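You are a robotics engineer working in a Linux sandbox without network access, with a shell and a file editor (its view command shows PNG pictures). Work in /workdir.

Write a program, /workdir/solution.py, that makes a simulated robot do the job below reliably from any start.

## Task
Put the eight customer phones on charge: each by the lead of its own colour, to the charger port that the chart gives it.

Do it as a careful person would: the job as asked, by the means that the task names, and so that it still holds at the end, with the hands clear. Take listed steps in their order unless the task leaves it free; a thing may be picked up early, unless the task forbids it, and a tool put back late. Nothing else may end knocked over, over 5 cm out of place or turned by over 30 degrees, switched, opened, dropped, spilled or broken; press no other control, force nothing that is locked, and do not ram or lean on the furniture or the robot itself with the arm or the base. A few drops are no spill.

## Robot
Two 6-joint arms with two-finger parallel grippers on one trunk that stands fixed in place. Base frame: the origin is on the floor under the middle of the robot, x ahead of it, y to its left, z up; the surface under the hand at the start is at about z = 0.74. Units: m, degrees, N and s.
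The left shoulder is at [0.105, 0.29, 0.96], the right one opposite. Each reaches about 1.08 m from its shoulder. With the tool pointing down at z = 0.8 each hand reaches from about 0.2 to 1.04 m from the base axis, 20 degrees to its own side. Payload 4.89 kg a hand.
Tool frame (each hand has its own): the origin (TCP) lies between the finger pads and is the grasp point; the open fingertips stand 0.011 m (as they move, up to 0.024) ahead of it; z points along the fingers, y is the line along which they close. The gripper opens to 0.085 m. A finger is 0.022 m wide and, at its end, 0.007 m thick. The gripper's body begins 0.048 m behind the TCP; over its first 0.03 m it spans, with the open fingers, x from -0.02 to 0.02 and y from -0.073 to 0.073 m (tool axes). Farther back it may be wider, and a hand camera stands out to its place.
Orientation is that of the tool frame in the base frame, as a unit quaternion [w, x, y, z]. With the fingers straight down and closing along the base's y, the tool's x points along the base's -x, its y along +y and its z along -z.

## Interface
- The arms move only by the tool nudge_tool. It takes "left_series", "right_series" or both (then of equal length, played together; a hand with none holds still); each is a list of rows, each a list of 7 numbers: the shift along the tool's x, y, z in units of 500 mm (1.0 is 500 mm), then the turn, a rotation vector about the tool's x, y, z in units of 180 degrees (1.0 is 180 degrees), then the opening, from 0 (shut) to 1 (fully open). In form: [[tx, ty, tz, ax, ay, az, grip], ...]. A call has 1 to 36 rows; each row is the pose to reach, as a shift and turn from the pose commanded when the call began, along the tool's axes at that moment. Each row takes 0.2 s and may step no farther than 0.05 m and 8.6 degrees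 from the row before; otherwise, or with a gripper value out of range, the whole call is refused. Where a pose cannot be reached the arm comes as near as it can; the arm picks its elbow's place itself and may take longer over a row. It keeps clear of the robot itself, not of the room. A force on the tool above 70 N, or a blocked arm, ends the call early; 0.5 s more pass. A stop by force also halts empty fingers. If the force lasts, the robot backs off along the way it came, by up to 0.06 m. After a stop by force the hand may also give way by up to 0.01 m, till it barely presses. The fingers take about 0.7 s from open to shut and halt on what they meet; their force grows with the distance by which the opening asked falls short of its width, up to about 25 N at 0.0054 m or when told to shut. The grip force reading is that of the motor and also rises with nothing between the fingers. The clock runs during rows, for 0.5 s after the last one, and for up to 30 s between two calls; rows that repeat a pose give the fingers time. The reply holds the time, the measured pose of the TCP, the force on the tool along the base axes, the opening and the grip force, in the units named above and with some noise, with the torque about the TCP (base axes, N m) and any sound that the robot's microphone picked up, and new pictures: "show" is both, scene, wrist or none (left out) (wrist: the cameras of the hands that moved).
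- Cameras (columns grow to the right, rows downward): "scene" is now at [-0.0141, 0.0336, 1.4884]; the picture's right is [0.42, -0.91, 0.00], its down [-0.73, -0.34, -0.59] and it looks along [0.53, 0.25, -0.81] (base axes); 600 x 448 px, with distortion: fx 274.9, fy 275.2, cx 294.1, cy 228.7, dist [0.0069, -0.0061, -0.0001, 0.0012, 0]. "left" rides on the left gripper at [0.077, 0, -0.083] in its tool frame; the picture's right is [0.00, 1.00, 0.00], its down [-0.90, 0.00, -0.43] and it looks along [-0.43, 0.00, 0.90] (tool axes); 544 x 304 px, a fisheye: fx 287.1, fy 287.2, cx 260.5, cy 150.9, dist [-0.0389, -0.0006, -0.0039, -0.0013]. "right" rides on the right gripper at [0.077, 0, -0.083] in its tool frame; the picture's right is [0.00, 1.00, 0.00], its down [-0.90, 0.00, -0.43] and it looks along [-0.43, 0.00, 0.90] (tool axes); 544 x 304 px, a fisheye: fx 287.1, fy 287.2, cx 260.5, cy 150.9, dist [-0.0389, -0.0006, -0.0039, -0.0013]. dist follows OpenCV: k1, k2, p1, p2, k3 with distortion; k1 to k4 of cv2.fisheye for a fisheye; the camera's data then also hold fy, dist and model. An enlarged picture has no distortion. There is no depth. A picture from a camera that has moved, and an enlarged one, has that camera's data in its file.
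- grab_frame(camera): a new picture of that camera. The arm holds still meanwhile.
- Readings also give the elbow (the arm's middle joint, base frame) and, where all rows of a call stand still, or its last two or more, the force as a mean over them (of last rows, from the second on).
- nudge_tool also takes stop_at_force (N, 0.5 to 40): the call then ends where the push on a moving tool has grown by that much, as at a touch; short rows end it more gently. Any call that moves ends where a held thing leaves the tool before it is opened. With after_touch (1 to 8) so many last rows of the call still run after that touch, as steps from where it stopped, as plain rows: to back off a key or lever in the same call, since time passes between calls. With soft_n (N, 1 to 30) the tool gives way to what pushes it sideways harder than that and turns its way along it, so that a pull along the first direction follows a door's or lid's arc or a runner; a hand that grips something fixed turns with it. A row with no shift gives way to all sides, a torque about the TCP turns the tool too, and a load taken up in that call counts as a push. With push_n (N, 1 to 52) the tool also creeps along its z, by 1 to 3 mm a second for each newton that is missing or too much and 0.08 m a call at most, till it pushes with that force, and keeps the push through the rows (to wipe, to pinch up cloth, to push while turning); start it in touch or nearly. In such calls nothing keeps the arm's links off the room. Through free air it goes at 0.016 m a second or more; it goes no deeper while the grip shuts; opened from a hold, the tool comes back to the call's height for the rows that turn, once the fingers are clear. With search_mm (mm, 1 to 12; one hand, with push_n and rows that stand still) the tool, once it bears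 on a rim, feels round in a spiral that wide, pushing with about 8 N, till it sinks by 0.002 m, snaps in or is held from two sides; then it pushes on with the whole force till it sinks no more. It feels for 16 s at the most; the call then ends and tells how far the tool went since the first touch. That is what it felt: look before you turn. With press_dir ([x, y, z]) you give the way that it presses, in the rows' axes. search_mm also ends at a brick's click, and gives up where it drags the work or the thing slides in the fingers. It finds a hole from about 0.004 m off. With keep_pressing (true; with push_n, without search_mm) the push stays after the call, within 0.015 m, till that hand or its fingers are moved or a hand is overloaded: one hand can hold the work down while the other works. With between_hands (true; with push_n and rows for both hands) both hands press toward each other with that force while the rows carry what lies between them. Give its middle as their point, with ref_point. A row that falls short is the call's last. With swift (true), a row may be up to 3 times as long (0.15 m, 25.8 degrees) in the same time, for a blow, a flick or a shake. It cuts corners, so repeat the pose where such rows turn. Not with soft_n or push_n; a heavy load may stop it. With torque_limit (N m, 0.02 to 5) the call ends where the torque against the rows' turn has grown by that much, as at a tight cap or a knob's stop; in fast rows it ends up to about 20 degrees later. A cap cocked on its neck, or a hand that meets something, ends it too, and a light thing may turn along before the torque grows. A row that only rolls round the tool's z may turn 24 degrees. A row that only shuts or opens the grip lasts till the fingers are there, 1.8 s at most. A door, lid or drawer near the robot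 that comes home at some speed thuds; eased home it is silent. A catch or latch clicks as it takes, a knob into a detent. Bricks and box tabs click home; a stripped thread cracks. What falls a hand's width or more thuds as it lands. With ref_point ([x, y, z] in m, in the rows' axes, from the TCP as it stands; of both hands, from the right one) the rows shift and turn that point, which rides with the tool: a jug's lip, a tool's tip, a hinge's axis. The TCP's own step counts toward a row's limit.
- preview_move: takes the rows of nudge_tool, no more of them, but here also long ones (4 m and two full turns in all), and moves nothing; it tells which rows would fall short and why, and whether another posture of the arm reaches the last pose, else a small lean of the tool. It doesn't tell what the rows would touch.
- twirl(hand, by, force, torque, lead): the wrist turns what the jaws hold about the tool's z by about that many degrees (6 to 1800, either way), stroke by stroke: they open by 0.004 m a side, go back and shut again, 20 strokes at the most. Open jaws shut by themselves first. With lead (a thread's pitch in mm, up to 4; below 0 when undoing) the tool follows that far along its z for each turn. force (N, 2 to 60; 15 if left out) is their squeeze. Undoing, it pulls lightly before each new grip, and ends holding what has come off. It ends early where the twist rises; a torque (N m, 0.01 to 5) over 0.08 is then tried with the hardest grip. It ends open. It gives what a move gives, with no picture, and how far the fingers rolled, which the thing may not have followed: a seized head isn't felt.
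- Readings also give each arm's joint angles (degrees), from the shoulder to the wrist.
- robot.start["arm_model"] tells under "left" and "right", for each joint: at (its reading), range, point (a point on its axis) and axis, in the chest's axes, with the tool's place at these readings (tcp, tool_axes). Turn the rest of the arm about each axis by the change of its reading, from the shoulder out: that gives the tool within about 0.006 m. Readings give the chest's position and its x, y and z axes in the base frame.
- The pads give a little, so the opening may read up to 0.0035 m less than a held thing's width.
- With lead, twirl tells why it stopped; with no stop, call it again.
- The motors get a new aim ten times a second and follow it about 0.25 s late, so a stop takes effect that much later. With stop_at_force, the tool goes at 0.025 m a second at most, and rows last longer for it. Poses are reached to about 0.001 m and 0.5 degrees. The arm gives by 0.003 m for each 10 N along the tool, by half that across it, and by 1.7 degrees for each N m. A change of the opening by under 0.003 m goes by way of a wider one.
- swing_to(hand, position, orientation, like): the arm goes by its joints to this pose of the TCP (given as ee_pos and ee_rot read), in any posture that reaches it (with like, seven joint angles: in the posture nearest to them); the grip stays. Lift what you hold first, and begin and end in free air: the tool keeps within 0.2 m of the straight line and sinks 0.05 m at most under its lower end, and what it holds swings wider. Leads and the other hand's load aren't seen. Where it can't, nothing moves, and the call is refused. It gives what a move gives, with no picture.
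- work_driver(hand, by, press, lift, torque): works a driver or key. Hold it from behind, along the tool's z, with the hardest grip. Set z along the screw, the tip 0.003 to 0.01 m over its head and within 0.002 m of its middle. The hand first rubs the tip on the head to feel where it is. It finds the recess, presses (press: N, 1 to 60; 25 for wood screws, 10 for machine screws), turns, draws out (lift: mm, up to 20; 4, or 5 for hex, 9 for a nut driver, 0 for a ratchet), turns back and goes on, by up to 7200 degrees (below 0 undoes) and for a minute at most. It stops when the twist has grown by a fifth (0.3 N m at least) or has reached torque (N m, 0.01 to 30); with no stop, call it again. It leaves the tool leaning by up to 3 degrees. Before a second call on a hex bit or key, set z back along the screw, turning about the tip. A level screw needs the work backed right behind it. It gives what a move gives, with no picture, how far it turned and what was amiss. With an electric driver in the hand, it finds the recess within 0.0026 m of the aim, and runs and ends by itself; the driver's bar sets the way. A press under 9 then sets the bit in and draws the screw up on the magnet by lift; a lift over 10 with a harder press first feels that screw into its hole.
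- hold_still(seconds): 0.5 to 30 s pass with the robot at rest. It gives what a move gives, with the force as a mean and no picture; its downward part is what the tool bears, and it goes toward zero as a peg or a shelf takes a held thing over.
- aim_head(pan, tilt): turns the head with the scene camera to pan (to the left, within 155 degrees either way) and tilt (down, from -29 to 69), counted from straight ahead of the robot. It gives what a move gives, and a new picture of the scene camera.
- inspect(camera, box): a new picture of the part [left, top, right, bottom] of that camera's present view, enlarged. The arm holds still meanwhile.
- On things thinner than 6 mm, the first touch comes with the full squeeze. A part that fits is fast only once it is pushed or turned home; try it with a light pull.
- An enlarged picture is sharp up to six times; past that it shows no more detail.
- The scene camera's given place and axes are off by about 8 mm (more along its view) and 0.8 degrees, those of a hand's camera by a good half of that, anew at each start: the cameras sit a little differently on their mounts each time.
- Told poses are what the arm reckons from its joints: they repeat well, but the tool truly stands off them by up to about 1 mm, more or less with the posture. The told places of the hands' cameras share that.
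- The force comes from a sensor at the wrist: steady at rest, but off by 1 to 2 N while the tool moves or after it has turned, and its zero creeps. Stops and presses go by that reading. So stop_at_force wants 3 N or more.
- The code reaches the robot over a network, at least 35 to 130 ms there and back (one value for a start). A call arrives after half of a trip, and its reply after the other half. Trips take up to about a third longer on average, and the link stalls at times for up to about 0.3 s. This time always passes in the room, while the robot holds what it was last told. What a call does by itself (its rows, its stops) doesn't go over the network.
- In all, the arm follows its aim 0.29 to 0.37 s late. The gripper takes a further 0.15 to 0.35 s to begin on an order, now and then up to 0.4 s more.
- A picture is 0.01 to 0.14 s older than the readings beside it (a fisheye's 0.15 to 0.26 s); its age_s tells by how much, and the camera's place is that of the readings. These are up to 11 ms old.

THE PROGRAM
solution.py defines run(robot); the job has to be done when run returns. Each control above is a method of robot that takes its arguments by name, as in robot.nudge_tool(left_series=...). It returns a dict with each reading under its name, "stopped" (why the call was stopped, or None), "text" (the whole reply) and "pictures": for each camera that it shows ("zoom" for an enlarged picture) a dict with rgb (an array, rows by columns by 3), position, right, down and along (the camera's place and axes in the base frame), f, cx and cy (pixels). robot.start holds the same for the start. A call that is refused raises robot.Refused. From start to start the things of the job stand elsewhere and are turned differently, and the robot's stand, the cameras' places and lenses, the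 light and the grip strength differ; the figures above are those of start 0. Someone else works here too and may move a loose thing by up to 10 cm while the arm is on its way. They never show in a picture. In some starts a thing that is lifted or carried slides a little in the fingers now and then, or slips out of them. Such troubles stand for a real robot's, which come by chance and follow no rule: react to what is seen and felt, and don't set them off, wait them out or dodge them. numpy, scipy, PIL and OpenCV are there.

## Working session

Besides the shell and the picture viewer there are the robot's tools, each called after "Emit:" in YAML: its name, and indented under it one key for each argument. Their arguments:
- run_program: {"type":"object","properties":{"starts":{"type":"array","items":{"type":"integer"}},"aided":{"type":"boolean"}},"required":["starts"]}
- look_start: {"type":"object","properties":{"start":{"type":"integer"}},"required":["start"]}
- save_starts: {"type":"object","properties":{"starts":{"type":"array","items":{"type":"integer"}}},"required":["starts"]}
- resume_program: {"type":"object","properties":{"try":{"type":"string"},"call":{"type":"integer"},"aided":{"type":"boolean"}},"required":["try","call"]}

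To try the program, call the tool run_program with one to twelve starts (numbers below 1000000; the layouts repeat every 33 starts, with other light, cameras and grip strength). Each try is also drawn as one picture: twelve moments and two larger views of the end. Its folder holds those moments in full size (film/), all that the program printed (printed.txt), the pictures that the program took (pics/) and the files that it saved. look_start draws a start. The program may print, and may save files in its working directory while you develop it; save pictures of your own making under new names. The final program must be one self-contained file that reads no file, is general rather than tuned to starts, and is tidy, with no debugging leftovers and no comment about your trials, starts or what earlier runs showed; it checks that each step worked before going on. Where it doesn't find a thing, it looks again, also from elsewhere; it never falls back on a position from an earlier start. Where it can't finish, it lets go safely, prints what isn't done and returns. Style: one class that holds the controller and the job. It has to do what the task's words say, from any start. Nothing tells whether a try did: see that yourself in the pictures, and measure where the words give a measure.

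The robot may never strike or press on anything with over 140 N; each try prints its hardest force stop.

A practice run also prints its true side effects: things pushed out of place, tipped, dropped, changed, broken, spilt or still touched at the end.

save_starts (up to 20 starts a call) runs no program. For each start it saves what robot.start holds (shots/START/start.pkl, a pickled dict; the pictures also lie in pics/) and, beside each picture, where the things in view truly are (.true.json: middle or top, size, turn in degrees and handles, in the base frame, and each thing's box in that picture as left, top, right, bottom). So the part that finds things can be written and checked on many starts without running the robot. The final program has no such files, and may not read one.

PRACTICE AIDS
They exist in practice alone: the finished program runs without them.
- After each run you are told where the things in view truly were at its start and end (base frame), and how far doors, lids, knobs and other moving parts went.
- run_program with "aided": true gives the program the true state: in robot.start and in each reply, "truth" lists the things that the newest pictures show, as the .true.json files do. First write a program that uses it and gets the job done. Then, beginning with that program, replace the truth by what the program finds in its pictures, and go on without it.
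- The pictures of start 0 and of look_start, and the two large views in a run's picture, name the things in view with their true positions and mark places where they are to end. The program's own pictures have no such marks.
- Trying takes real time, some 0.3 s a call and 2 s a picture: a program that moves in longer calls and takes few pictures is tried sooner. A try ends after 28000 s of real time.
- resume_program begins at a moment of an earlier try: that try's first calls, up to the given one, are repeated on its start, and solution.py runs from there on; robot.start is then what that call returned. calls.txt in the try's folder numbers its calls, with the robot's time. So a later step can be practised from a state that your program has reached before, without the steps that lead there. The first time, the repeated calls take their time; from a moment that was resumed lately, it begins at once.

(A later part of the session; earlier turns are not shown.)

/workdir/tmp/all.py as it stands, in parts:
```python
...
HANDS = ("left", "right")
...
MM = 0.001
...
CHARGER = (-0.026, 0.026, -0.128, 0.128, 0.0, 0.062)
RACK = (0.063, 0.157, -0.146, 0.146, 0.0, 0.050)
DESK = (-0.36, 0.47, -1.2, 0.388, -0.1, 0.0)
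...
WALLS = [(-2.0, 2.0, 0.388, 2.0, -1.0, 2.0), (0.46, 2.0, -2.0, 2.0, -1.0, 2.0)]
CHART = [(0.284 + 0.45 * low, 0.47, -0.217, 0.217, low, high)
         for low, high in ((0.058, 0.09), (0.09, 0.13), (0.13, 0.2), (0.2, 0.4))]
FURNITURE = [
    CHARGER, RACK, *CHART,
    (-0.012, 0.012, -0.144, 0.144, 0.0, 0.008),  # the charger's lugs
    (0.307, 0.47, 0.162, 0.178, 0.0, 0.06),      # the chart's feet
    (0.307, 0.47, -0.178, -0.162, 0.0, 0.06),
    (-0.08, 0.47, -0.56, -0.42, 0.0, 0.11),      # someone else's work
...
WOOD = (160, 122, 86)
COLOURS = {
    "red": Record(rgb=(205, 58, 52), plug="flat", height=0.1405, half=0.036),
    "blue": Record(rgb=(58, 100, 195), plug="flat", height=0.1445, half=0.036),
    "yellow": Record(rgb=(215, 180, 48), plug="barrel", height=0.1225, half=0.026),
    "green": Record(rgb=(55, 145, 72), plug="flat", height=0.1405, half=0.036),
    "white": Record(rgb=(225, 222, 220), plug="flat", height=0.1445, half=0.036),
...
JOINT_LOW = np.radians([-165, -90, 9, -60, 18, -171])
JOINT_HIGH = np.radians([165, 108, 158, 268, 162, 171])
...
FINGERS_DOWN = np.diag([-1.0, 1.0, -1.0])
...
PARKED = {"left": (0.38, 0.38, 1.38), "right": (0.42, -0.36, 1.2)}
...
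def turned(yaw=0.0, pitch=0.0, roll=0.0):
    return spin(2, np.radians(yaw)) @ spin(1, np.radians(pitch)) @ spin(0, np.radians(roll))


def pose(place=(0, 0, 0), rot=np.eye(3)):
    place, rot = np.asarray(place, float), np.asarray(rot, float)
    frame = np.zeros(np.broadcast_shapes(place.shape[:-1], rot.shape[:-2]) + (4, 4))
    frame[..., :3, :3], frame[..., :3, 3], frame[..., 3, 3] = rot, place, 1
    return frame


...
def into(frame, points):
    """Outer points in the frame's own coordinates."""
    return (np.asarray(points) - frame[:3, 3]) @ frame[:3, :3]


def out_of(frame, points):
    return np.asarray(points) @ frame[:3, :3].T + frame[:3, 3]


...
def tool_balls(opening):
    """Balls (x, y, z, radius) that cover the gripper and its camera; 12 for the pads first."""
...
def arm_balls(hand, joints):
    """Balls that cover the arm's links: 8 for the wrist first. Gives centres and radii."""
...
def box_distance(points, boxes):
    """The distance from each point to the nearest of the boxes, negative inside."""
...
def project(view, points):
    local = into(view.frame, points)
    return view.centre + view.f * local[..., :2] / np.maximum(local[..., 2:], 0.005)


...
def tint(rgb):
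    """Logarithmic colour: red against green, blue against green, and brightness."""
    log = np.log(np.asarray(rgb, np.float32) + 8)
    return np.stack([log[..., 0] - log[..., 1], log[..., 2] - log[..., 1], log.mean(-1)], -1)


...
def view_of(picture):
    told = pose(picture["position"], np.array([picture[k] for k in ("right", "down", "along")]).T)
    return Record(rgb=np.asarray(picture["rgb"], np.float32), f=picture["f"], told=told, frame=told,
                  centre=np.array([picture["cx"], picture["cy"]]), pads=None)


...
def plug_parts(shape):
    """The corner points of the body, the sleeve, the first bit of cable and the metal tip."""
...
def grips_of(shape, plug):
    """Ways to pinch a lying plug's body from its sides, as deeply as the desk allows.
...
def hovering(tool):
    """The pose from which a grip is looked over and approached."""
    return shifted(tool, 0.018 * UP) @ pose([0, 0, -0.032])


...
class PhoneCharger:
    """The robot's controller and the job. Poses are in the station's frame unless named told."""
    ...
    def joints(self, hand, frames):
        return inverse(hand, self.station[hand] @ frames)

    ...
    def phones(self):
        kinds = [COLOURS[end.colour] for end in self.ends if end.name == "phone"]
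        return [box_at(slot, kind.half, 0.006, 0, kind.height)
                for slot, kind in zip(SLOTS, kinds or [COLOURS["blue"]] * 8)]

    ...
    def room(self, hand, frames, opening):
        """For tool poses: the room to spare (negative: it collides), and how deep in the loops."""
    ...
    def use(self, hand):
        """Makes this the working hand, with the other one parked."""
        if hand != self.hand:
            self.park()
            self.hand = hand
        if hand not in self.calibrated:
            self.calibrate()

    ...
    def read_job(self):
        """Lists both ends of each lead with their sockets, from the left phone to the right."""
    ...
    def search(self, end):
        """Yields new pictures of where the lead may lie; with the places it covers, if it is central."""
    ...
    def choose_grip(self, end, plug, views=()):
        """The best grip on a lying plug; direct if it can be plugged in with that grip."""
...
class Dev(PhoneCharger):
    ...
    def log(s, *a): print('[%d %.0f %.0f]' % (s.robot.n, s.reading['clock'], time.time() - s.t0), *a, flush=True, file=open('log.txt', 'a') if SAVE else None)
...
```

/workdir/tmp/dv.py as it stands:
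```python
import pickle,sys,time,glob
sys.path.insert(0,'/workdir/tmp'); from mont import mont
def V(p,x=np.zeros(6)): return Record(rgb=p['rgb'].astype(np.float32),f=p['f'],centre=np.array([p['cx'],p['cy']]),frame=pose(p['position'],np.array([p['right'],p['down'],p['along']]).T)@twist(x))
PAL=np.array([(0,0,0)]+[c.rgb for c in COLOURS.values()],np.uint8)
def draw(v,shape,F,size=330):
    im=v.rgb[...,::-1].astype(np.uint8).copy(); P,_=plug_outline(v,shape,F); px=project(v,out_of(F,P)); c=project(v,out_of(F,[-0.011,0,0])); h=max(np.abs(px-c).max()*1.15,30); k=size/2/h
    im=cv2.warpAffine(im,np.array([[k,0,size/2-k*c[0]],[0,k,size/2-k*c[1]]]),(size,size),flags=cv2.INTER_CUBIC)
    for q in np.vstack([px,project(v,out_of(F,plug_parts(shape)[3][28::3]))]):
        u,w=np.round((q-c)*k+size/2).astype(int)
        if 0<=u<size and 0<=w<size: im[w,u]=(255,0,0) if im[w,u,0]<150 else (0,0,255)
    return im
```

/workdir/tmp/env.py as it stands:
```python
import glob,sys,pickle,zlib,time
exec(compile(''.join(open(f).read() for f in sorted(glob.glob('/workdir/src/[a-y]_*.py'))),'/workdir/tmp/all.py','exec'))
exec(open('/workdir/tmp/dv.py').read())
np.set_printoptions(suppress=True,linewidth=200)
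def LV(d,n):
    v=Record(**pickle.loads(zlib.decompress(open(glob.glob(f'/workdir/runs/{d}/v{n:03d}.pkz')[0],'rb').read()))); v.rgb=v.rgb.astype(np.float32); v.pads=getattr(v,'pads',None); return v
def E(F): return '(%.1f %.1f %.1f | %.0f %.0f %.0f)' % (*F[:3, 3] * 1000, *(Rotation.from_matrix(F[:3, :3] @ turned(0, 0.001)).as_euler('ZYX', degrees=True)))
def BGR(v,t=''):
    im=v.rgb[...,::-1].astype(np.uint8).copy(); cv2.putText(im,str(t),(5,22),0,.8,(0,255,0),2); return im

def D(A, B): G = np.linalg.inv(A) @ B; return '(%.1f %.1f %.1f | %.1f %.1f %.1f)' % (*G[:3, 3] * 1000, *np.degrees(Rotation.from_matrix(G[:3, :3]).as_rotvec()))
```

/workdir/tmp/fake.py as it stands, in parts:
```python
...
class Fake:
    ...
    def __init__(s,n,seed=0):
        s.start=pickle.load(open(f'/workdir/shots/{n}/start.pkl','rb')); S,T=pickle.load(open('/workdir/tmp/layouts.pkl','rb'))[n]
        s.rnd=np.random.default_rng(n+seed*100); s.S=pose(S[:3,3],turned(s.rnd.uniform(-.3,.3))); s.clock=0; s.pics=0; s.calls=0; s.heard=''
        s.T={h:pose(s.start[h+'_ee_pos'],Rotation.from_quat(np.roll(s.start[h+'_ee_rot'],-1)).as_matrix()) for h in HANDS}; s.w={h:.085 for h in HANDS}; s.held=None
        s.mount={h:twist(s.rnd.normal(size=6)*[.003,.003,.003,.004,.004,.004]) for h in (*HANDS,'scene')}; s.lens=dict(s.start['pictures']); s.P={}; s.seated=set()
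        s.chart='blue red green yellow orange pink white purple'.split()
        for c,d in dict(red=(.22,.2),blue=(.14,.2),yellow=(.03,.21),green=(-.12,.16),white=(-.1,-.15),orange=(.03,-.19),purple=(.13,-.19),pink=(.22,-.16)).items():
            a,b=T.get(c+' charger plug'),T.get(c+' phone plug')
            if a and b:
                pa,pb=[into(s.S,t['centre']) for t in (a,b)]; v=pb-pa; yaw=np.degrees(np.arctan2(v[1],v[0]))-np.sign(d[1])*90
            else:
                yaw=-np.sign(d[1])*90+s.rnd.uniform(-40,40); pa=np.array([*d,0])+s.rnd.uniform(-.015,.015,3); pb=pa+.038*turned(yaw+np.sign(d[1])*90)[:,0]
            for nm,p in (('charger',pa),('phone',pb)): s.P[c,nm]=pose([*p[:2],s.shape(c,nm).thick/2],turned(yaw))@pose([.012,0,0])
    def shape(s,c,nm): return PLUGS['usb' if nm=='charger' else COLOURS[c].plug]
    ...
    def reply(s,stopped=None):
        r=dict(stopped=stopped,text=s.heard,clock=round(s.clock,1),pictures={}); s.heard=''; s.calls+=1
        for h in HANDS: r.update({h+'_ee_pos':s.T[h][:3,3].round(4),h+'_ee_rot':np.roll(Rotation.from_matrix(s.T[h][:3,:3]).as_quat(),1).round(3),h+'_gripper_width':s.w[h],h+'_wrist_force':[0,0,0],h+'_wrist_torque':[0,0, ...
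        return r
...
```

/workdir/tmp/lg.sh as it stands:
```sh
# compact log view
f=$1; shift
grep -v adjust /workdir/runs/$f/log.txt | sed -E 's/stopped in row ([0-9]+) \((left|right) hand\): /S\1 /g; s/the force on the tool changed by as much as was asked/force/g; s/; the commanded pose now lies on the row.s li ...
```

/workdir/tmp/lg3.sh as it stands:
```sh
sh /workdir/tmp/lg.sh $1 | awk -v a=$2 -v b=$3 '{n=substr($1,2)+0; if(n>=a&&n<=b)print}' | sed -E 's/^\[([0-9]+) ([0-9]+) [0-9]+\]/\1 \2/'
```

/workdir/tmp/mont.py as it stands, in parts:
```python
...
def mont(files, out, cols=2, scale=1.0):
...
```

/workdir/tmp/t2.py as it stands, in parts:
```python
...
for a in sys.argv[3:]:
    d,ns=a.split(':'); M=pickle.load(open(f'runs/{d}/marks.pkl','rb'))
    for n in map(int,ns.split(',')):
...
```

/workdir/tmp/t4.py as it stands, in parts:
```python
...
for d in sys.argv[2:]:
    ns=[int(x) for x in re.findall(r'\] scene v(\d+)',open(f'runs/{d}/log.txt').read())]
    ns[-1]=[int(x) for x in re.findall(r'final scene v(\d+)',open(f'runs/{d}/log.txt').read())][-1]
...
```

View /workdir/tmp/a.png

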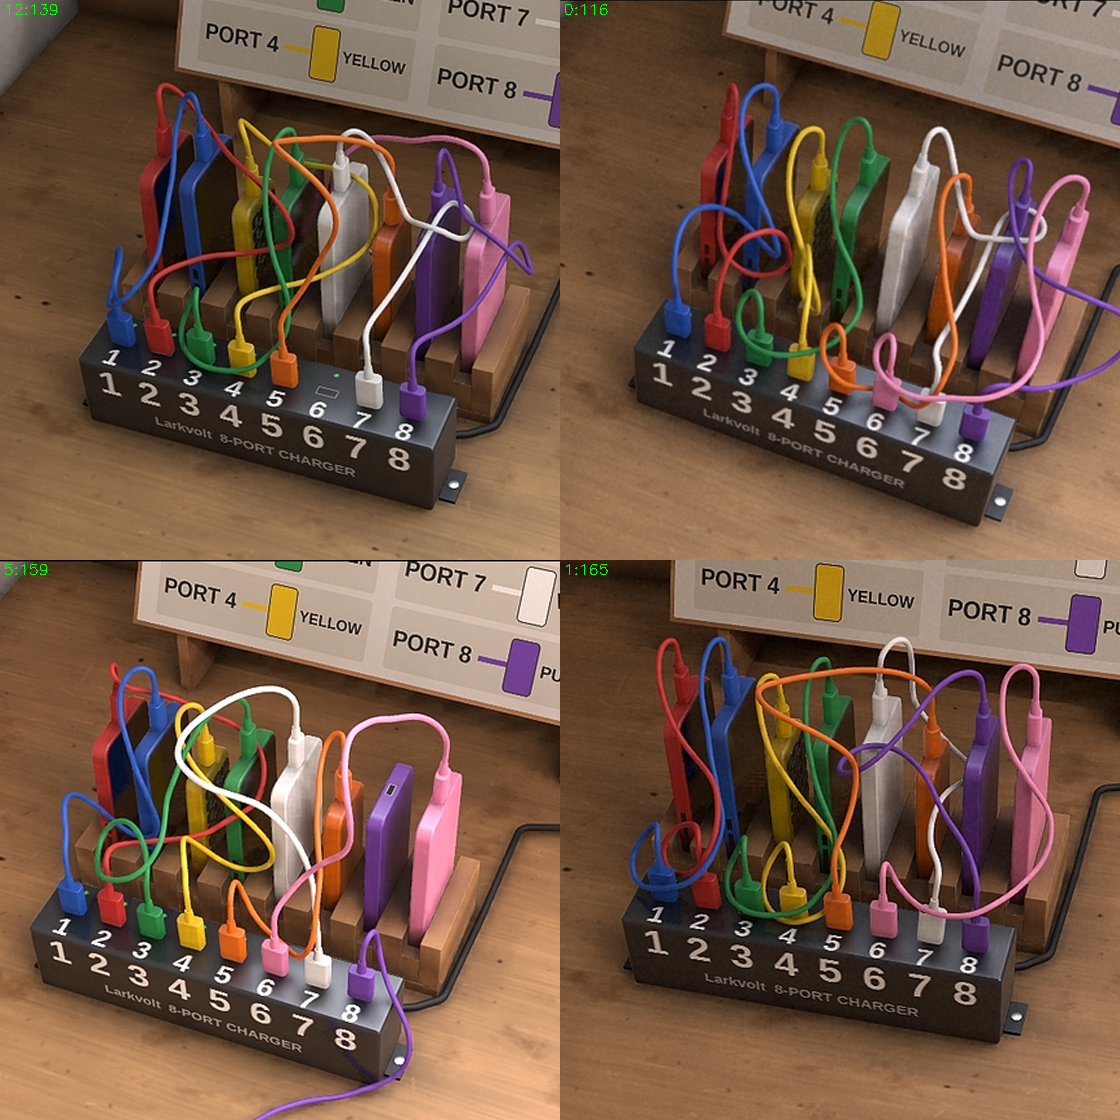

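View /workdir/tmp/b.png

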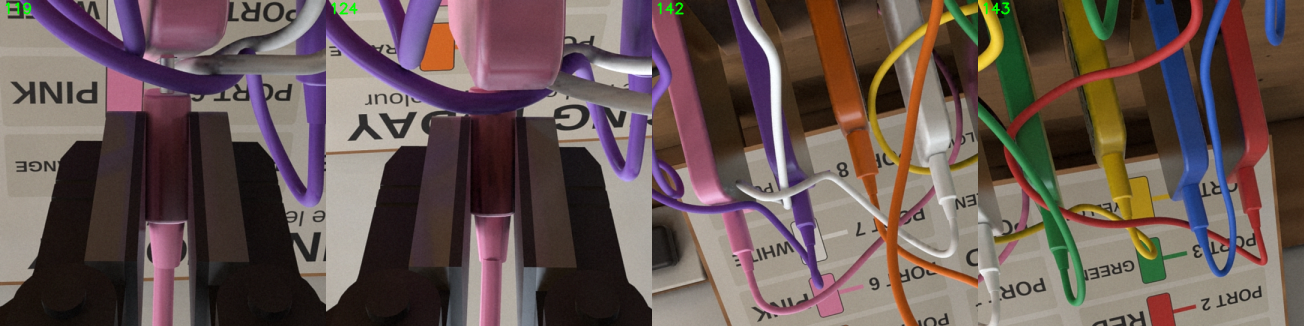

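```bash
cd /workdir; cat > tmp/t5.py <<'EOF'
exec(open('tmp/env.py').read())
d=sys.argv[1]; ims=[]
for n in map(int,sys.argv[4:]):
    v=LV(d,n); ims+= [BGR(v,n), np.where(v.hidden[...,None],60,PAL[v.labels][...,::-1]).astype(np.uint8)]
mont(ims,'tmp/a.png',int(sys.argv[2]),float(sys.argv[3]))
EOF
python tmp/t5.py 010_start5 4 0.6 68 71 74 77 80 86; sh tmp/lg3.sh 010_start5 256 345 | grep -e spotted | cut -c1-170
```

```text
260 481 spotted v68 w17 0.93(50.7 -216.4 5.0 | 103 0 90) 0.57(24.5 -259.8 5.0 | -57 0 90) 0.65(5.5 -228.9 5.0 | 120 0 90)
260 481 spotted v68 w10 0.95(50.6 -217.2 5.0 | 105 0 0) 0.59(3.5 -227.4 5.0 | 123 0 0) 0.54(24.3 -258.9 5.0 | -57 0 -0)
274 505 spotted v71 w17 0.97(-94.2 -59.1 5.0 | 114 -0 90) 0.80(-187.5 -238.2 5.0 | 171 0 90) 0.56(-82.8 -91.6 5.0 | -76 0 90)
274 505 spotted v71 w10 0.98(-94.1 -59.8 5.0 | 116 0 0) 0.69(-186.1 -238.8 5.0 | 172 0 0) 0.55(-83.5 -89.9 5.0 | -77 0 0)
287 528 spotted v74 w17 0.96(-143.0 -2.6 5.0 | 113 0 90) 0.69(-136.6 -226.2 5.0 | -154 0 90) 0.58(-99.7 -210.7 5.0 | 19 0 90)
287 528 spotted v74 w10 0.93(-142.5 -3.7 5.0 | 113 0 0) 0.55(-100.7 -211.9 5.0 | 18 0 0) 0.57(-135.3 -224.9 5.0 | -156 0 0)
300 553 spotted v77 w17 0.96(-175.2 75.0 5.0 | 150 0 90) 0.81(-142.6 -201.3 5.0 | -136 0 90) 0.57(-122.7 -189.5 5.0 | -115 0 90)
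300 553 spotted v77 w10 0.97(-174.8 74.3 5.0 | 152 0 0) 0.72(-141.2 -200.5 5.0 | -135 0 0) 0.50(-125.1 -193.7 5.0 | -114 0 0)
314 580 spotted v80 w17 0.75(-209.6 74.9 5.0 | 147 0 90) 0.61(-85.0 -180.5 5.0 | -91 0 90) 0.74(-96.8 -201.8 5.0 | -110 0 90)
314 580 spotted v80 w10 0.69(-209.0 75.4 5.0 | 145 0 0) 0.59(-81.8 -166.0 5.0 | 64 0 0) 0.66(-96.4 -200.0 5.0 | -111 0 0)
325 596 spotted v83 w17 0.95(-215.7 84.3 5.0 | 145 0 90) 0.63(-211.3 80.9 5.0 | 146 0 90)
325 596 spotted v83 w10 0.96(-215.5 84.0 5.0 | 145 0 0) 0.86(-215.0 84.2 5.0 | 145 0 0)
339 621 spotted v86 w17 0.97(-216.7 90.9 5.0 | 130 -0 90) 0.67(-117.7 -212.4 5.0 | -91 -0 90) 0.59(-193.6 68.3 5.0 | -40 0 90)
339 621 spotted v86 w10 0.97(-216.0 89.9 5.0 | 130 0 0) 0.61(-116.3 -214.2 5.0 | -86 0 0)
```

View /workdir/tmp/a.png

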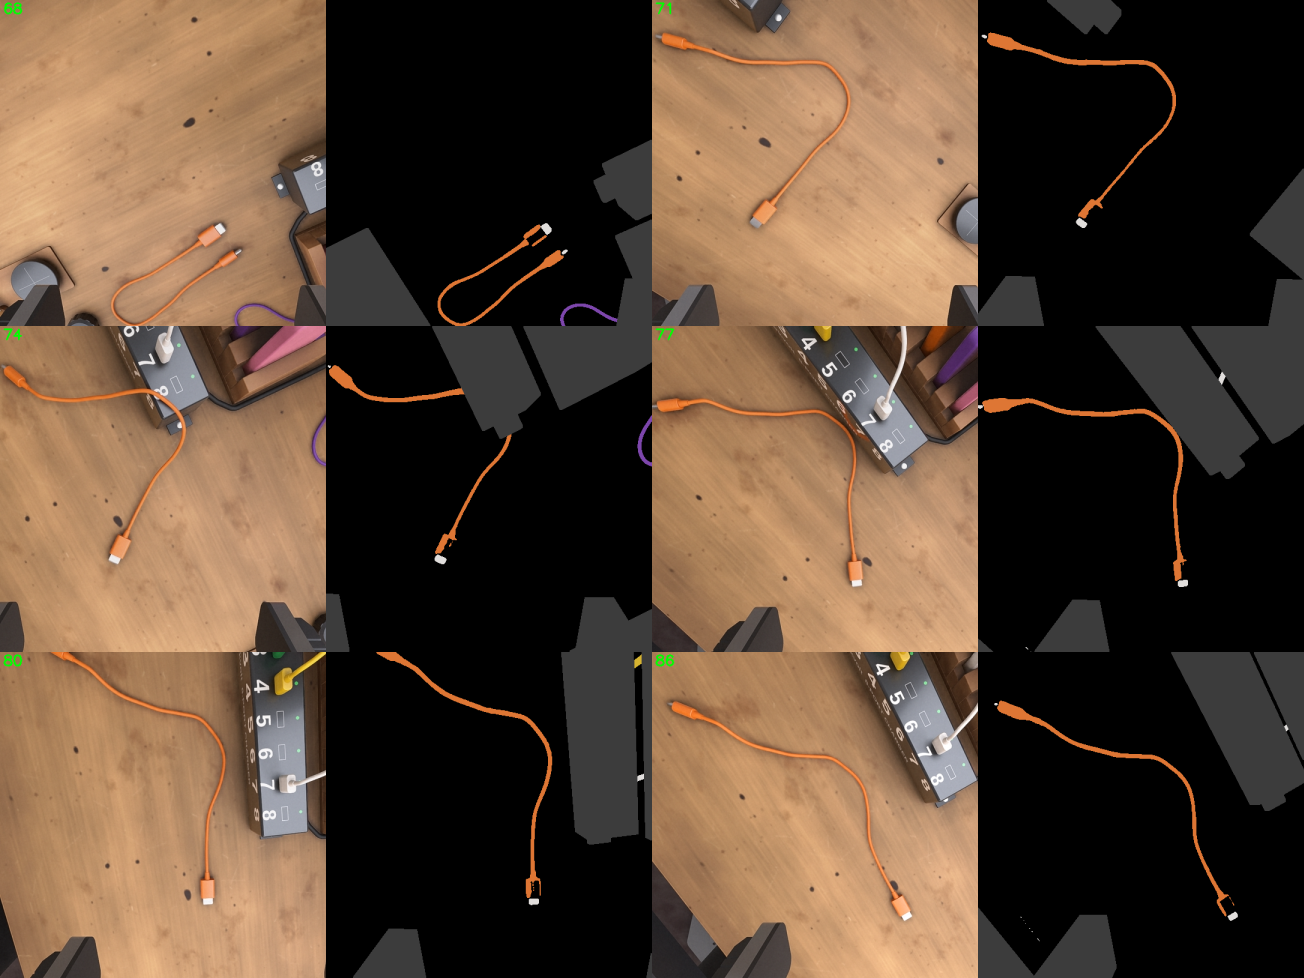

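```bash
cd /workdir; cat > tmp/t6.py <<'EOF'
exec(open('tmp/env.py').read())
import re
# tints on measured plug bodies (top faces), relative to local wood
for d in ['010_start5','010_start0','010_start1','010_start12']:
    M=pickle.load(open(f'runs/{d}/marks.pkl','rb')); log=open(f'runs/{d}/log.txt').read()
    col=None; of={}
    for l in log.split('\n'):
        if '=====' in l: col=l.split()[-1]
        m=re.search(r'measured \[(.*?)\]',l)
        if m:
            for n in m.group(1).split(','): of[int(n)]=col
    seen={}; W=[]
    for ns,sh,F in M:
        for n in ns:
            if n not in of: continue
            v=LV(d,n); t=tint(cv2.GaussianBlur(v.rgb,(0,0),.8)); bg=t[(v.labels==0)&~v.hidden]; wood=np.median(bg,0); s=Record(**sh)
            m=np.zeros(t.shape[:2],np.uint8); cv2.fillConvexPoly(m,cv2.convexHull(project(v,out_of(F,plug_parts(s)[0])).astype(np.int32)),1); m=cv2.erode(m,np.ones((7,7)))>0
            lab=list(COLOURS).index(of[n])+1; bad=m&(v.labels!=lab)&~v.hidden
            if bad.sum()>0.15*m.sum(): print(d,n,of[n],'%.2f'%(bad.sum()/m.sum()),np.median(t[bad]-wood,0).round(2),np.median(v.rgb[bad],0),np.median(v.rgb[(v.labels==0)&~v.hidden],0),np.bincount(v.labels[bad]).argmax())
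v=LV('010_start5',86); t=tint(cv2.GaussianBlur(v.rgb,(0,0),.8)); bg=t[(v.labels==0)&~v.hidden]; wood=np.median(bg,0)
print(v.rgb[423,415],t[423,415]-wood,np.median(v.rgb[(v.labels==0)&~v.hidden],0)); print(np.percentile(bg-wood,[0.1,1,50,99,99.9],axis=0).round(2))
print({k:(tint(c.rgb)-tint(WOOD)).round(2).tolist() for k,c in COLOURS.items() if k in('orange','yellow')})
EOF
python tmp/t6.py
```

```text
010_start5 35 yellow 0.42 [-0.82  1.01 -0.  ] [ 39.  70. 144.] [107.  75.  50.] 2
010_start5 63 white 0.21 [-0.09  0.14 -0.15] [139. 118. 103.] [183. 141. 105.] 0
010_start5 75 orange 0.22 [ 0.5  -1.   -0.55] [177.  79.  16.] [157. 120.  88.] 3
010_start5 90 orange 0.16 [ 0.48 -1.04 -0.4 ] [207.  94.  19.] [155. 116.  84.] 3
010_start5 94 orange 0.42 [ 0.14 -0.08  0.14] [253. 168. 111.] [192. 147. 106.] 0
010_start5 94 orange 0.41 [ 0.14 -0.08  0.14] [253. 168. 111.] [192. 147. 106.] 0
010_start5 95 orange 0.52 [ 0.15 -0.06  0.13] [235. 154. 107.] [180. 138. 101.] 0
010_start5 98 orange 0.29 [ 0.1  -0.03  0.14] [255. 177. 127.] [204. 157. 116.] 0
010_start5 99 orange 0.23 [0.1  0.   0.26] [255. 173. 124.] [182. 137.  97.] 0
010_start5 121 purple 0.22 [ 0.09  0.42 -0.34] [109.  72.  95.] [172. 131.  95.] 8
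010_start5 128 purple 0.18 [ 0.06  0.3  -0.32] [110.  76.  91.] [164. 125.  91.] 8
010_start0 16 red 0.58 [ 0.04  0.   -0.55] [58. 39. 25.] [104.  74.  50.] 0
010_start0 17 red 0.52 [ 0.02 -0.   -0.45] [57. 38. 24.] [92. 64. 43.] 0
010_start1 120 white 0.26 [-0.1   0.11  0.04] [132. 114.  99.] [140. 109.  86.] 0
[255. 179. 127.] [ 0.08115625 -0.01565027  0.2462058 ] [186. 141. 100.]
[[-0.24 -0.11 -1.44]
 [-0.19 -0.05 -0.95]
 [ 0.    0.    0.  ]
 [ 0.07  0.32  0.26]
 [ 0.14  0.34  0.31]]
{'yellow': [-0.09000000357627869, -0.8899999856948853, 0.03999999910593033], 'orange': [0.3499999940395355, -0.41999998688697815, -0.05999999865889549]}
```

```bash
cd /workdir; python tmp/t5.py 010_start0 6 0.4 10 12 15 18 32 33 34 38 40; sh tmp/lg3.sh 010_start0 97 116 | cut -c1-150; for s in 0 1 5 12; do sh tmp/lg.sh 010_start$s | awk '/GRIP phone/{for(i=1;i<=NF;i++)if($i=="skew"){sk=$(i+1)}; for(i=1;i<=NF;i++)if($i=="width"){wd=$(i+1)}; ph=1} /GRIP (charger|cable)/{ph=0} /=====/{c=$5} / mv /{for(i=1;i<=NF;i++)if($i=="w")w=$(i+1)} /hold v/{if(ph&&c!="yellow"&&c!="orange"){sk+=$10; printf "%.0f:%s ", sk, w}}'; echo; done
```

```text
97 165 scene v31
97 165 ===== blue
97 165 spotted v15 w17 0.95(203.5 144.1 5.0 | -100 0 -0) 0.94(240.5 136.3 5.0 | -100 0 90) 0.51(214.1 181.5 5.0 | 60 0 90)
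97 165 spotted v15 w13 0.96(241.0 137.3 5.0 | -99 0 0) 0.73(201.7 146.0 5.0 | -104 0 0) 0.57(205.2 265.6 5.0 | 95 0 90)
97 165 spotted v10 w17 0.95(204.3 141.8 5.0 | -98 0 0) 0.91(241.5 134.3 5.0 | -98 0 90) 0.48(214.4 179.9 5.0 | 60 0 90)
97 165 spotted v10 w13 0.96(241.5 134.8 5.0 | -98 0 0) 0.70(202.2 143.3 5.0 | -102 0 0) 0.49(214.7 178.6 5.0 | 56 0 90)
97 165 line up blue charger (203.5 144.1 5.0 | -100 0 -0)
98 169 mv l 15 (223.7 79.8 87.0 | -134 14 -13) err [-0.2 0.5 -0.7] F [-1.7 -0.5 2.7] w 40.9 
100 172 mv l 8 (207.8 166.8 75.2 | -100 -10 -0) err [ 0.3 -0.3 0.3] F [-2.5 -2.5 -0.8] w 30.8 
101 172 measured [32, 33] (197.1 155.4 4.1 | -75 1 -1) 0.88
102 174 mv l 5 (192.0 177.4 74.6 | -76 -9 -0) err [ 0.4 0.6 -0.3] F [-2.3 -2.6 -2.4] w 30.8 
103 174 measured [32, 33, 34] (197.2 155.4 4.1 | -75 1 -1) 0.89
103 174 GRIP None
103 174 line up blue charger (204.3 141.8 5.0 | -98 0 0)
104 177 mv l 9 (236.5 77.9 109.4 | -131 -3 4) err [ 0.1 -0.4 -0.2] F [-2.1 -2.1 0.8] w 40.9 
106 180 mv l 7 (207.7 165.3 74.9 | -99 -10 0) err [ 0. 0.4 -0. ] F [-2.3 -2.5 -0.6] w 30.8 
107 180 measured [35, 36] (197.3 155.6 4.2 | -76 3 -2) 0.89
108 182 mv l 4 (192.1 176.5 74.6 | -76 -7 -0) err [ 0. 0.4 -0.2] F [-2.6 -2.3 -1.4] w 30.8 
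109 182 measured [35, 36, 37] (197.0 155.4 4.1 | -75 1 -0) 0.81
109 182 GRIP None
110 184 mv l 6 (241.6 186.1 303.9 | -104 9 5) err [ 0.9 -0.6 -0.2] F [-1.5 -2.2 0.3] w 84.7 
111 184 survey [0.23 0.21 0. ] 38
111 184 spotted v38 w17 0.95(195.7 157.4 5.0 | -77 0 0) 0.93(246.3 140.0 5.0 | -78 0 90) 0.57(197.4 323.1 5.0 | 138 0 90)
111 184 spotted v38 w13 0.95(246.3 140.5 5.0 | -78 0 0) 0.72(197.8 159.6 5.0 | -73 0 0) 0.63(196.3 323.6 5.0 | 142 0 90)
111 184 line up blue charger (195.7 157.4 5.0 | -77 0 0)
112 186 mv l 6 (235.9 177.3 96.2 | -103 -4 2) err [ 0.4 -0.7 -0.1] F [-2.1 -2.8 -0.1] w 41.6 
114 188 mv l 5 (193.0 171.0 74.4 | -78 0 -0) err [0.4 0. 0.6] F [-2.1 -2.1 -1.6] w 31.5 
115 188 measured [39, 40] (196.6 155.1 3.4 | -75 1 -2) 0.90
115 188 GRIP charger left direct 0 slope 80 side -1 width 17 open 31 crowd -0.01 short 0.8 skew -2 cost 8.6
116 190 mv l 2 (192.0 171.7 41.2 | -75 -9 -0) err [-0.3 -0.2 -0.1] F [-2.9 -3.2 -1.7] w 31.5 
8:13.1 8:13.1 2:13.1 90:8.4 -48:11.2 -42:11.2 8:13.1 8:13.1 -37:11.2 -38:11.2 
51:10.8 37:11.2 42:11.2 47:11.2 22:12.8 21:12.8 48:10.8 180:12.8 51:11.2 28:11.2 44:11.2 -51:11.2 -46:11.2 23:12.8 25:12.3 47:10.8 -40:11.2 -42:10.8 11:13.2 14:13.2 -51:11.2 -44:11.2 
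100:8.4 97:8.4 2:13.2 16:13.2 16:13.2 90:8.4 137:10.8 135:10.8 
-0:12.9 91:8.3 44:11.2 45:11.2 44:11.2 45:11.2 -136:11.2 45:11.2 43:11.2 -59:11.2 -59:11.2 112:8.3 -1:13.2 118:9.2 99:9.2 91:8.3 91:8.3 92:8.3 92:8.3 92:8.3 85:8.3 91:8.3 
```

View /workdir/tmp/a.png

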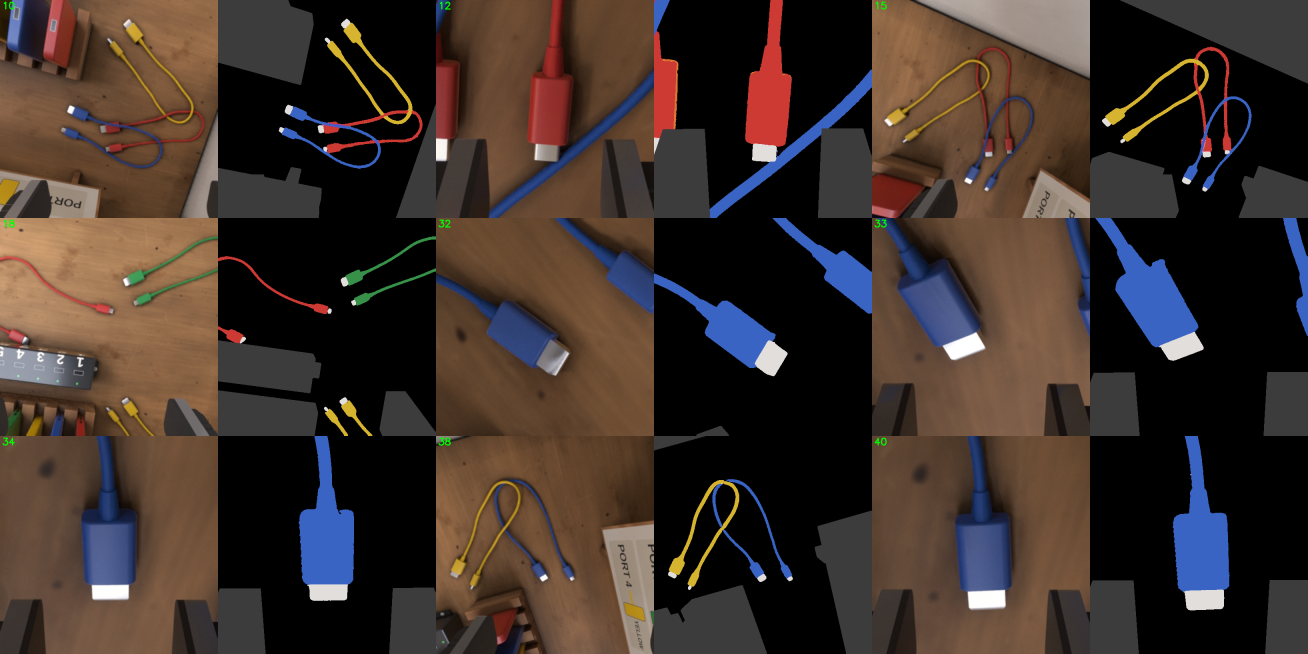

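```bash
cd /workdir; cat tmp/t3.py; wc tmp/sim.py tmp/fake.py; cat tmp/sim.py
```

```text
exec(open('tmp/env.py').read()); exec(open('tmp/fake.py').read())
for n in map(int,sys.argv[1:]):
    f=Fake(n); j=PhoneCharger(f); j.station=dict.fromkeys(j.station,f.S)
    for h in HANDS: f.T[h]=pose(PARKED[h],FINGERS_DOWN)
    j.reading=f.reply(); j.read_job(); out=[]; T=pickle.load(open('/workdir/tmp/layouts.pkl','rb'))[n][1]
    for e in j.ends[::2]:
        if e.colour+' lead' not in T: continue
        C=into(f.S,T[e.colour+' lead']['corners']); C[:,2]=.0018
        side=np.linalg.norm(np.roll(C,-1,0)-C,axis=1)
        if side[0]<side[1]: C=np.roll(C,-1,0)
        if abs(C[0,1]+C[3,1])>abs(C[1,1]+C[2,1]): C=C[[1,0,3,2]]
        if C[0,0]>C[3,0]: C=C[::-1]
        gs=[]
        for end,a,b in ((e,C[0],C[1]),(e.other,C[3],C[2])):
            d=unit(a-b); t=T.get(f'{e.colour} {end.name} plug'); c=into(f.S,t['centre']) if t else a+.02*d
            if t and np.linalg.norm(c-a)<.03: d=unit((c-a)*[1,1,0])
            gs.append(j.choose_grip(end,pose([*(c+.012*d)[:2],end.shape.thick/2],turned(np.degrees(np.arctan2(d[1],d[0]))))))
        if gs[0] and gs[0].short<2*MM and gs[0].hand=='left': continue
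        m=''
        if not any(gs):
            cable=Record(name='cable',shape=CABLE,other=e)
            for a,b,sh in ((C[0],C[1],np.linspace(.1,.8,8)),(C[1],C[2],[.5]),(C[2],C[3],np.linspace(.2,.9,8))):
                for t in sh:
                    d=b-a; g=j.choose_grip(cable,pose(a+t*d,turned(np.degrees(np.arctan2(d[1],d[0]))+180*(d[1]<0)))@pose([.011,0,0])); m+=g.hand[0] if g else '.'
                m+=' '
        out.append('%s(%.2f %.2f):%s %s'%(e.colour[:2],*C[0,:2],'/'.join('%s%d~%.0f'%(g.hand[0],g.slope,g.short*1000) if g else '-' for g in gs),m))
    print(n,f.S[:2,3].round(2),*out)
   6   15  268 tmp/sim.py
  66  306 5813 tmp/fake.py
  72  321 6081 total
import glob,sys
exec(compile(''.join(open(f).read() for f in sorted(glob.glob('/workdir/src/[a-z]_*.py'))),'/workdir/tmp/all.py','exec'))
exec(open('/workdir/tmp/fake.py').read())
SAVE=False
for n in sys.argv[1:]:
    print('START',n); run(Fake(int(n)%33,int(n)//33))
```

```bash
cd /workdir; cat >> tmp/env.py <<'EOF'
def JOBFOR(n):
    exec(open('/workdir/tmp/fake.py').read(),globals())
    f=Fake(n); j=PhoneCharger(f); j.station=dict.fromkeys(j.station,f.S)
    for h in HANDS: f.T[h]=pose(PARKED[h],FINGERS_DOWN)
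    j.reading=f.reply(); j.read_job(); return f,j
def WHY(j,hand,F,opening):
    q=j.joints(hand,F)
    if not ((q>JOINT_LOW)&(q<JOINT_HIGH)).all(): return 'J'+''.join(str(i+1) for i in range(6) if not JOINT_LOW[i]<q[i]<JOINT_HIGH[i])
    b=tool_balls(opening); t=out_of(F,b[:,:3]); a,r=arm_balls(hand,q); a=into(j.station[hand],a)[:18]
    P=np.vstack([t,a]); R=np.r_[b[:12,3],b[12:,3]+2*MM,r[:18]+.01]; names=['pad']*12+['fing']*10+['body']*6+['cam']*2+['conn']*2+['wrist']*8+['fore']*7+['elbow']*3
    boxes=dict(desk=[DESK],wall=WALLS[:1],back=WALLS[1:],charger=[CHARGER],rack=[RACK],chart=CHART,feet=FURNITURE[-4:-2],other=FURNITURE[-2:],phones=j.phones()); out=[]
    for k,bx in boxes.items():
        d=box_distance(P,bx)-R
        if k=='desk': d[:12]=1
        if d.min()<0: out.append('%s/%s%.0f'%(names[d.argmin()],k,d.min()*1000))
    return ','.join(out) or 'ok%.0f'%(j.room(hand,F[None],opening)[0][0]*1000)
EOF
cat > tmp/t6.py <<'EOF'
exec(open('tmp/env.py').read())
f,j=JOBFOR(0); e=j.ends[2]
M=pickle.load(open('runs/010_start0/marks.pkl','rb'))
for n in (33,34):
    ns,_,F=[m for m in M if m[0][-1]==n][0]; vs=[LV('010_start0',k) for k in ns]
    f.T['left']=f.S@vs[-1].tool; j.reading=f.reply()
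    g=j.choose_grip(e,F,vs); print(g and (g.slope,g.side,g.crowd,g.cost,g.direct))
    print([(g.slope,g.side,WHY(j,'left',g.tool,.031),WHY(j,'left',hovering(g.tool),.031)) for g in grips_of(e.shape,F)[10:22]])
for n,P in ((7,[(0.29,0.12,-125),(0.32,0.10,-125),(0.33,.18,-125),(0.37,.24,-125)]),):
  f,j=JOBFOR(n); print(f.S[:3,3])
  for x,y,yaw in P:
    F=pose([x,y,.0045],turned(yaw))
    print([(g.slope,g.side,WHY(j,'left',g.tool,.031)) for g in grips_of(e.shape,F)[::2]])
EOF
python tmp/t6.py; ls shots/7 shots/7/pics
```

```text
None
[(65, 1, 'wrist/wall-46', 'wrist/wall-56'), (65, -1, 'wrist/wall-46', 'wrist/wall-56'), (72, 1, 'wrist/wall-24', 'wrist/wall-31'), (72, -1, 'wrist/wall-24', 'wrist/wall-31'), (80, 1, 'ok4', 'wrist/wall-0'), (80, -1, 'ok4', 'wrist/wall-0'), (90, 1, 'fing/rack-3', 'ok7'), (90, -1, 'fing/rack-3', 'ok7'), (101, 1, 'fing/rack-8,fing/phones-7', 'fing/phones-12'), (101, -1, 'fing/rack-8,fing/phones-7', 'fing/phones-12'), (112, 1, 'fing/rack-9,fing/phones-13', 'fing/phones-10'), (112, -1, 'fing/rack-9,fing/phones-13', 'fing/phones-10')]
None
[(65, 1, 'wrist/wall-47', 'wrist/wall-57'), (65, -1, 'wrist/wall-47', 'wrist/wall-57'), (72, 1, 'wrist/wall-25', 'wrist/wall-32'), (72, -1, 'wrist/wall-25', 'wrist/wall-32'), (80, 1, 'ok2', 'wrist/wall-1'), (80, -1, 'ok2', 'wrist/wall-1'), (90, 1, 'fing/rack-3', 'ok7'), (90, -1, 'fing/rack-3', 'ok7'), (101, 1, 'fing/rack-8,fing/phones-6', 'fing/phones-11'), (101, -1, 'fing/rack-8,fing/phones-6', 'fing/phones-11'), (112, 1, 'fing/rack-9,fing/phones-13', 'fing/phones-10'), (112, -1, 'fing/rack-9,fing/phones-13', 'fing/phones-10')]
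[0.5775 0.3045 0.74  ]
[(30, 1, 'J234'), (35, 1, 'J234'), (42, 1, 'J234'), (50, 1, 'J234'), (58, 1, 'wrist/wall-24,body/chart-55,fing/feet-6'), (65, 1, 'wrist/wall-3,body/chart-48,fing/feet-2'), (72, 1, 'conn/chart-41'), (80, 1, 'fing/chart-36'), (90, 1, 'fing/chart-35'), (101, 1, 'fing/chart-36'), (112, 1, 'fing/chart-33'), (123, 1, 'fing/chart-26,wrist/phones-9'), (135, 1, 'fing/chart-18,wrist/phones-57')]
[(30, 1, 'J234'), (35, 1, 'J234'), (42, 1, 'J234'), (50, 1, 'J234'), (58, 1, 'J234'), (65, 1, 'body/chart-67,fing/feet-11'), (72, 1, 'body/chart-60,fing/feet-7'), (80, 1, 'fing/chart-48'), (90, 1, 'fing/chart-48'), (101, 1, 'fing/chart-41'), (112, 1, 'fing/chart-34'), (123, 1, 'fing/chart-33,wrist/phones-11'), (135, 1, 'fing/chart-37,wrist/phones-44')]
[(30, 1, 'J234'), (35, 1, 'J234'), (42, 1, 'J234'), (50, 1, 'J234'), (58, 1, 'J234'), (65, 1, 'J234'), (72, 1, 'wrist/wall-34,fing/chart-40,fing/feet-11'), (80, 1, 'wrist/wall-7,fing/chart-48,fing/feet-16'), (90, 1, 'fing/chart-48,fing/feet-23'), (101, 1, 'fing/chart-48,fing/feet-23'), (112, 1, 'fing/chart-40,fing/feet-17'), (123, 1, 'fing/chart-37,pad/feet-12,wrist/phones-13'), (135, 1, 'fing/chart-37,pad/feet-9,wrist/phones-45')]
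[(30, 1, 'J234'), (35, 1, 'J234'), (42, 1, 'J234'), (50, 1, 'J234'), (58, 1, 'J234'), (65, 1, 'J234'), (72, 1, 'J234'), (80, 1, 'J234'), (90, 1, 'wrist/wall-27,cam/chart-28'), (101, 1, 'body/chart-36'), (112, 1, 'body/chart-47'), (123, 1, 'body/chart-56,cam/feet-4'), (135, 1, 'body/chart-44,fing/feet-13,wrist/phones-25')]
shots/7:
pics
start.pkl

shots/7/pics:
000_left.json
000_left.png
000_left.true.json
000_right.json
000_right.png
000_right.true.json
000_scene.json
000_scene.png
000_scene.true.json
```

```bash
cd /workdir; ls runs/004_start7/pics | head -30; python - <<'EOF'
import pickle,numpy as np
L=pickle.load(open('/workdir/tmp/layouts.pkl','rb'))
import matplotlib; matplotlib.use('Agg')
EOF
python - <<'EOF'
import pickle,numpy as np,cv2
exec(open('/workdir/tmp/env.py').read())
L=pickle.load(open('/workdir/tmp/layouts.pkl','rb'))
ims=[]
for n in (7,10,9,14,19,26,27,28):
    s=pickle.load(open(f'/workdir/shots/{n}/start.pkl','rb')); v=view_of(s['pictures']['scene']); f,j=JOBFOR(n)
    c=project(v,out_of(f.S,[.2,.1,0.03])); k=3.2
    im=cv2.warpAffine(BGR(v),np.array([[k,0,230-k*c[0]],[0,k,140-k*c[1]]]),(460,280),flags=cv2.INTER_CUBIC); cv2.putText(im,str(n),(3,14),0,.5,(0,255,0),1); ims.append(im)
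    print(n,f.S[:2,3],into(f.S,L[n][1]['red lead']['corners'])[:,:2].round(2).tolist())
mont(ims,'/workdir/tmp/a.png',3,1)
EOF
```

```text
000_left.json
000_left.png
000_right.json
000_right.png
000_scene.json
000_scene.png
004_scene.json
004_scene.png
005_zoom.json
005_zoom.png
006_zoom.json
006_zoom.png
007_zoom.json
007_zoom.png
008_zoom.json
008_zoom.png
7 [0.5775 0.3045] [[0.3, 0.14], [0.33, 0.11], [0.4, 0.24], [0.37, 0.26]]
10 [0.5275 0.3045] [[0.25, 0.14], [0.29, 0.14], [0.29, 0.28], [0.25, 0.28]]
9 [0.5775 0.2545] [[0.16, 0.38], [0.2, 0.25], [0.22, 0.25], [0.2, 0.39]]
14 [0.5275 0.2545] [[0.23, 0.13], [0.27, 0.12], [0.32, 0.24], [0.28, 0.26]]
19 [0.6275 0.2045] [[0.21, 0.22], [0.25, 0.22], [0.27, 0.35], [0.23, 0.36]]
26 [0.5275 0.2045] [[0.23, 0.32], [0.26, 0.18], [0.3, 0.19], [0.27, 0.33]]
27 [0.5275 0.2545] [[0.27, 0.33], [0.28, 0.19], [0.32, 0.2], [0.31, 0.34]]
28 [0.6275 0.2045] [[0.23, 0.35], [0.24, 0.21], [0.28, 0.21], [0.27, 0.35]]Traceback (most recent call last):
  File "<stdin>", line 3, in <module>
ModuleNotFoundError: No module named 'matplotlib'
```

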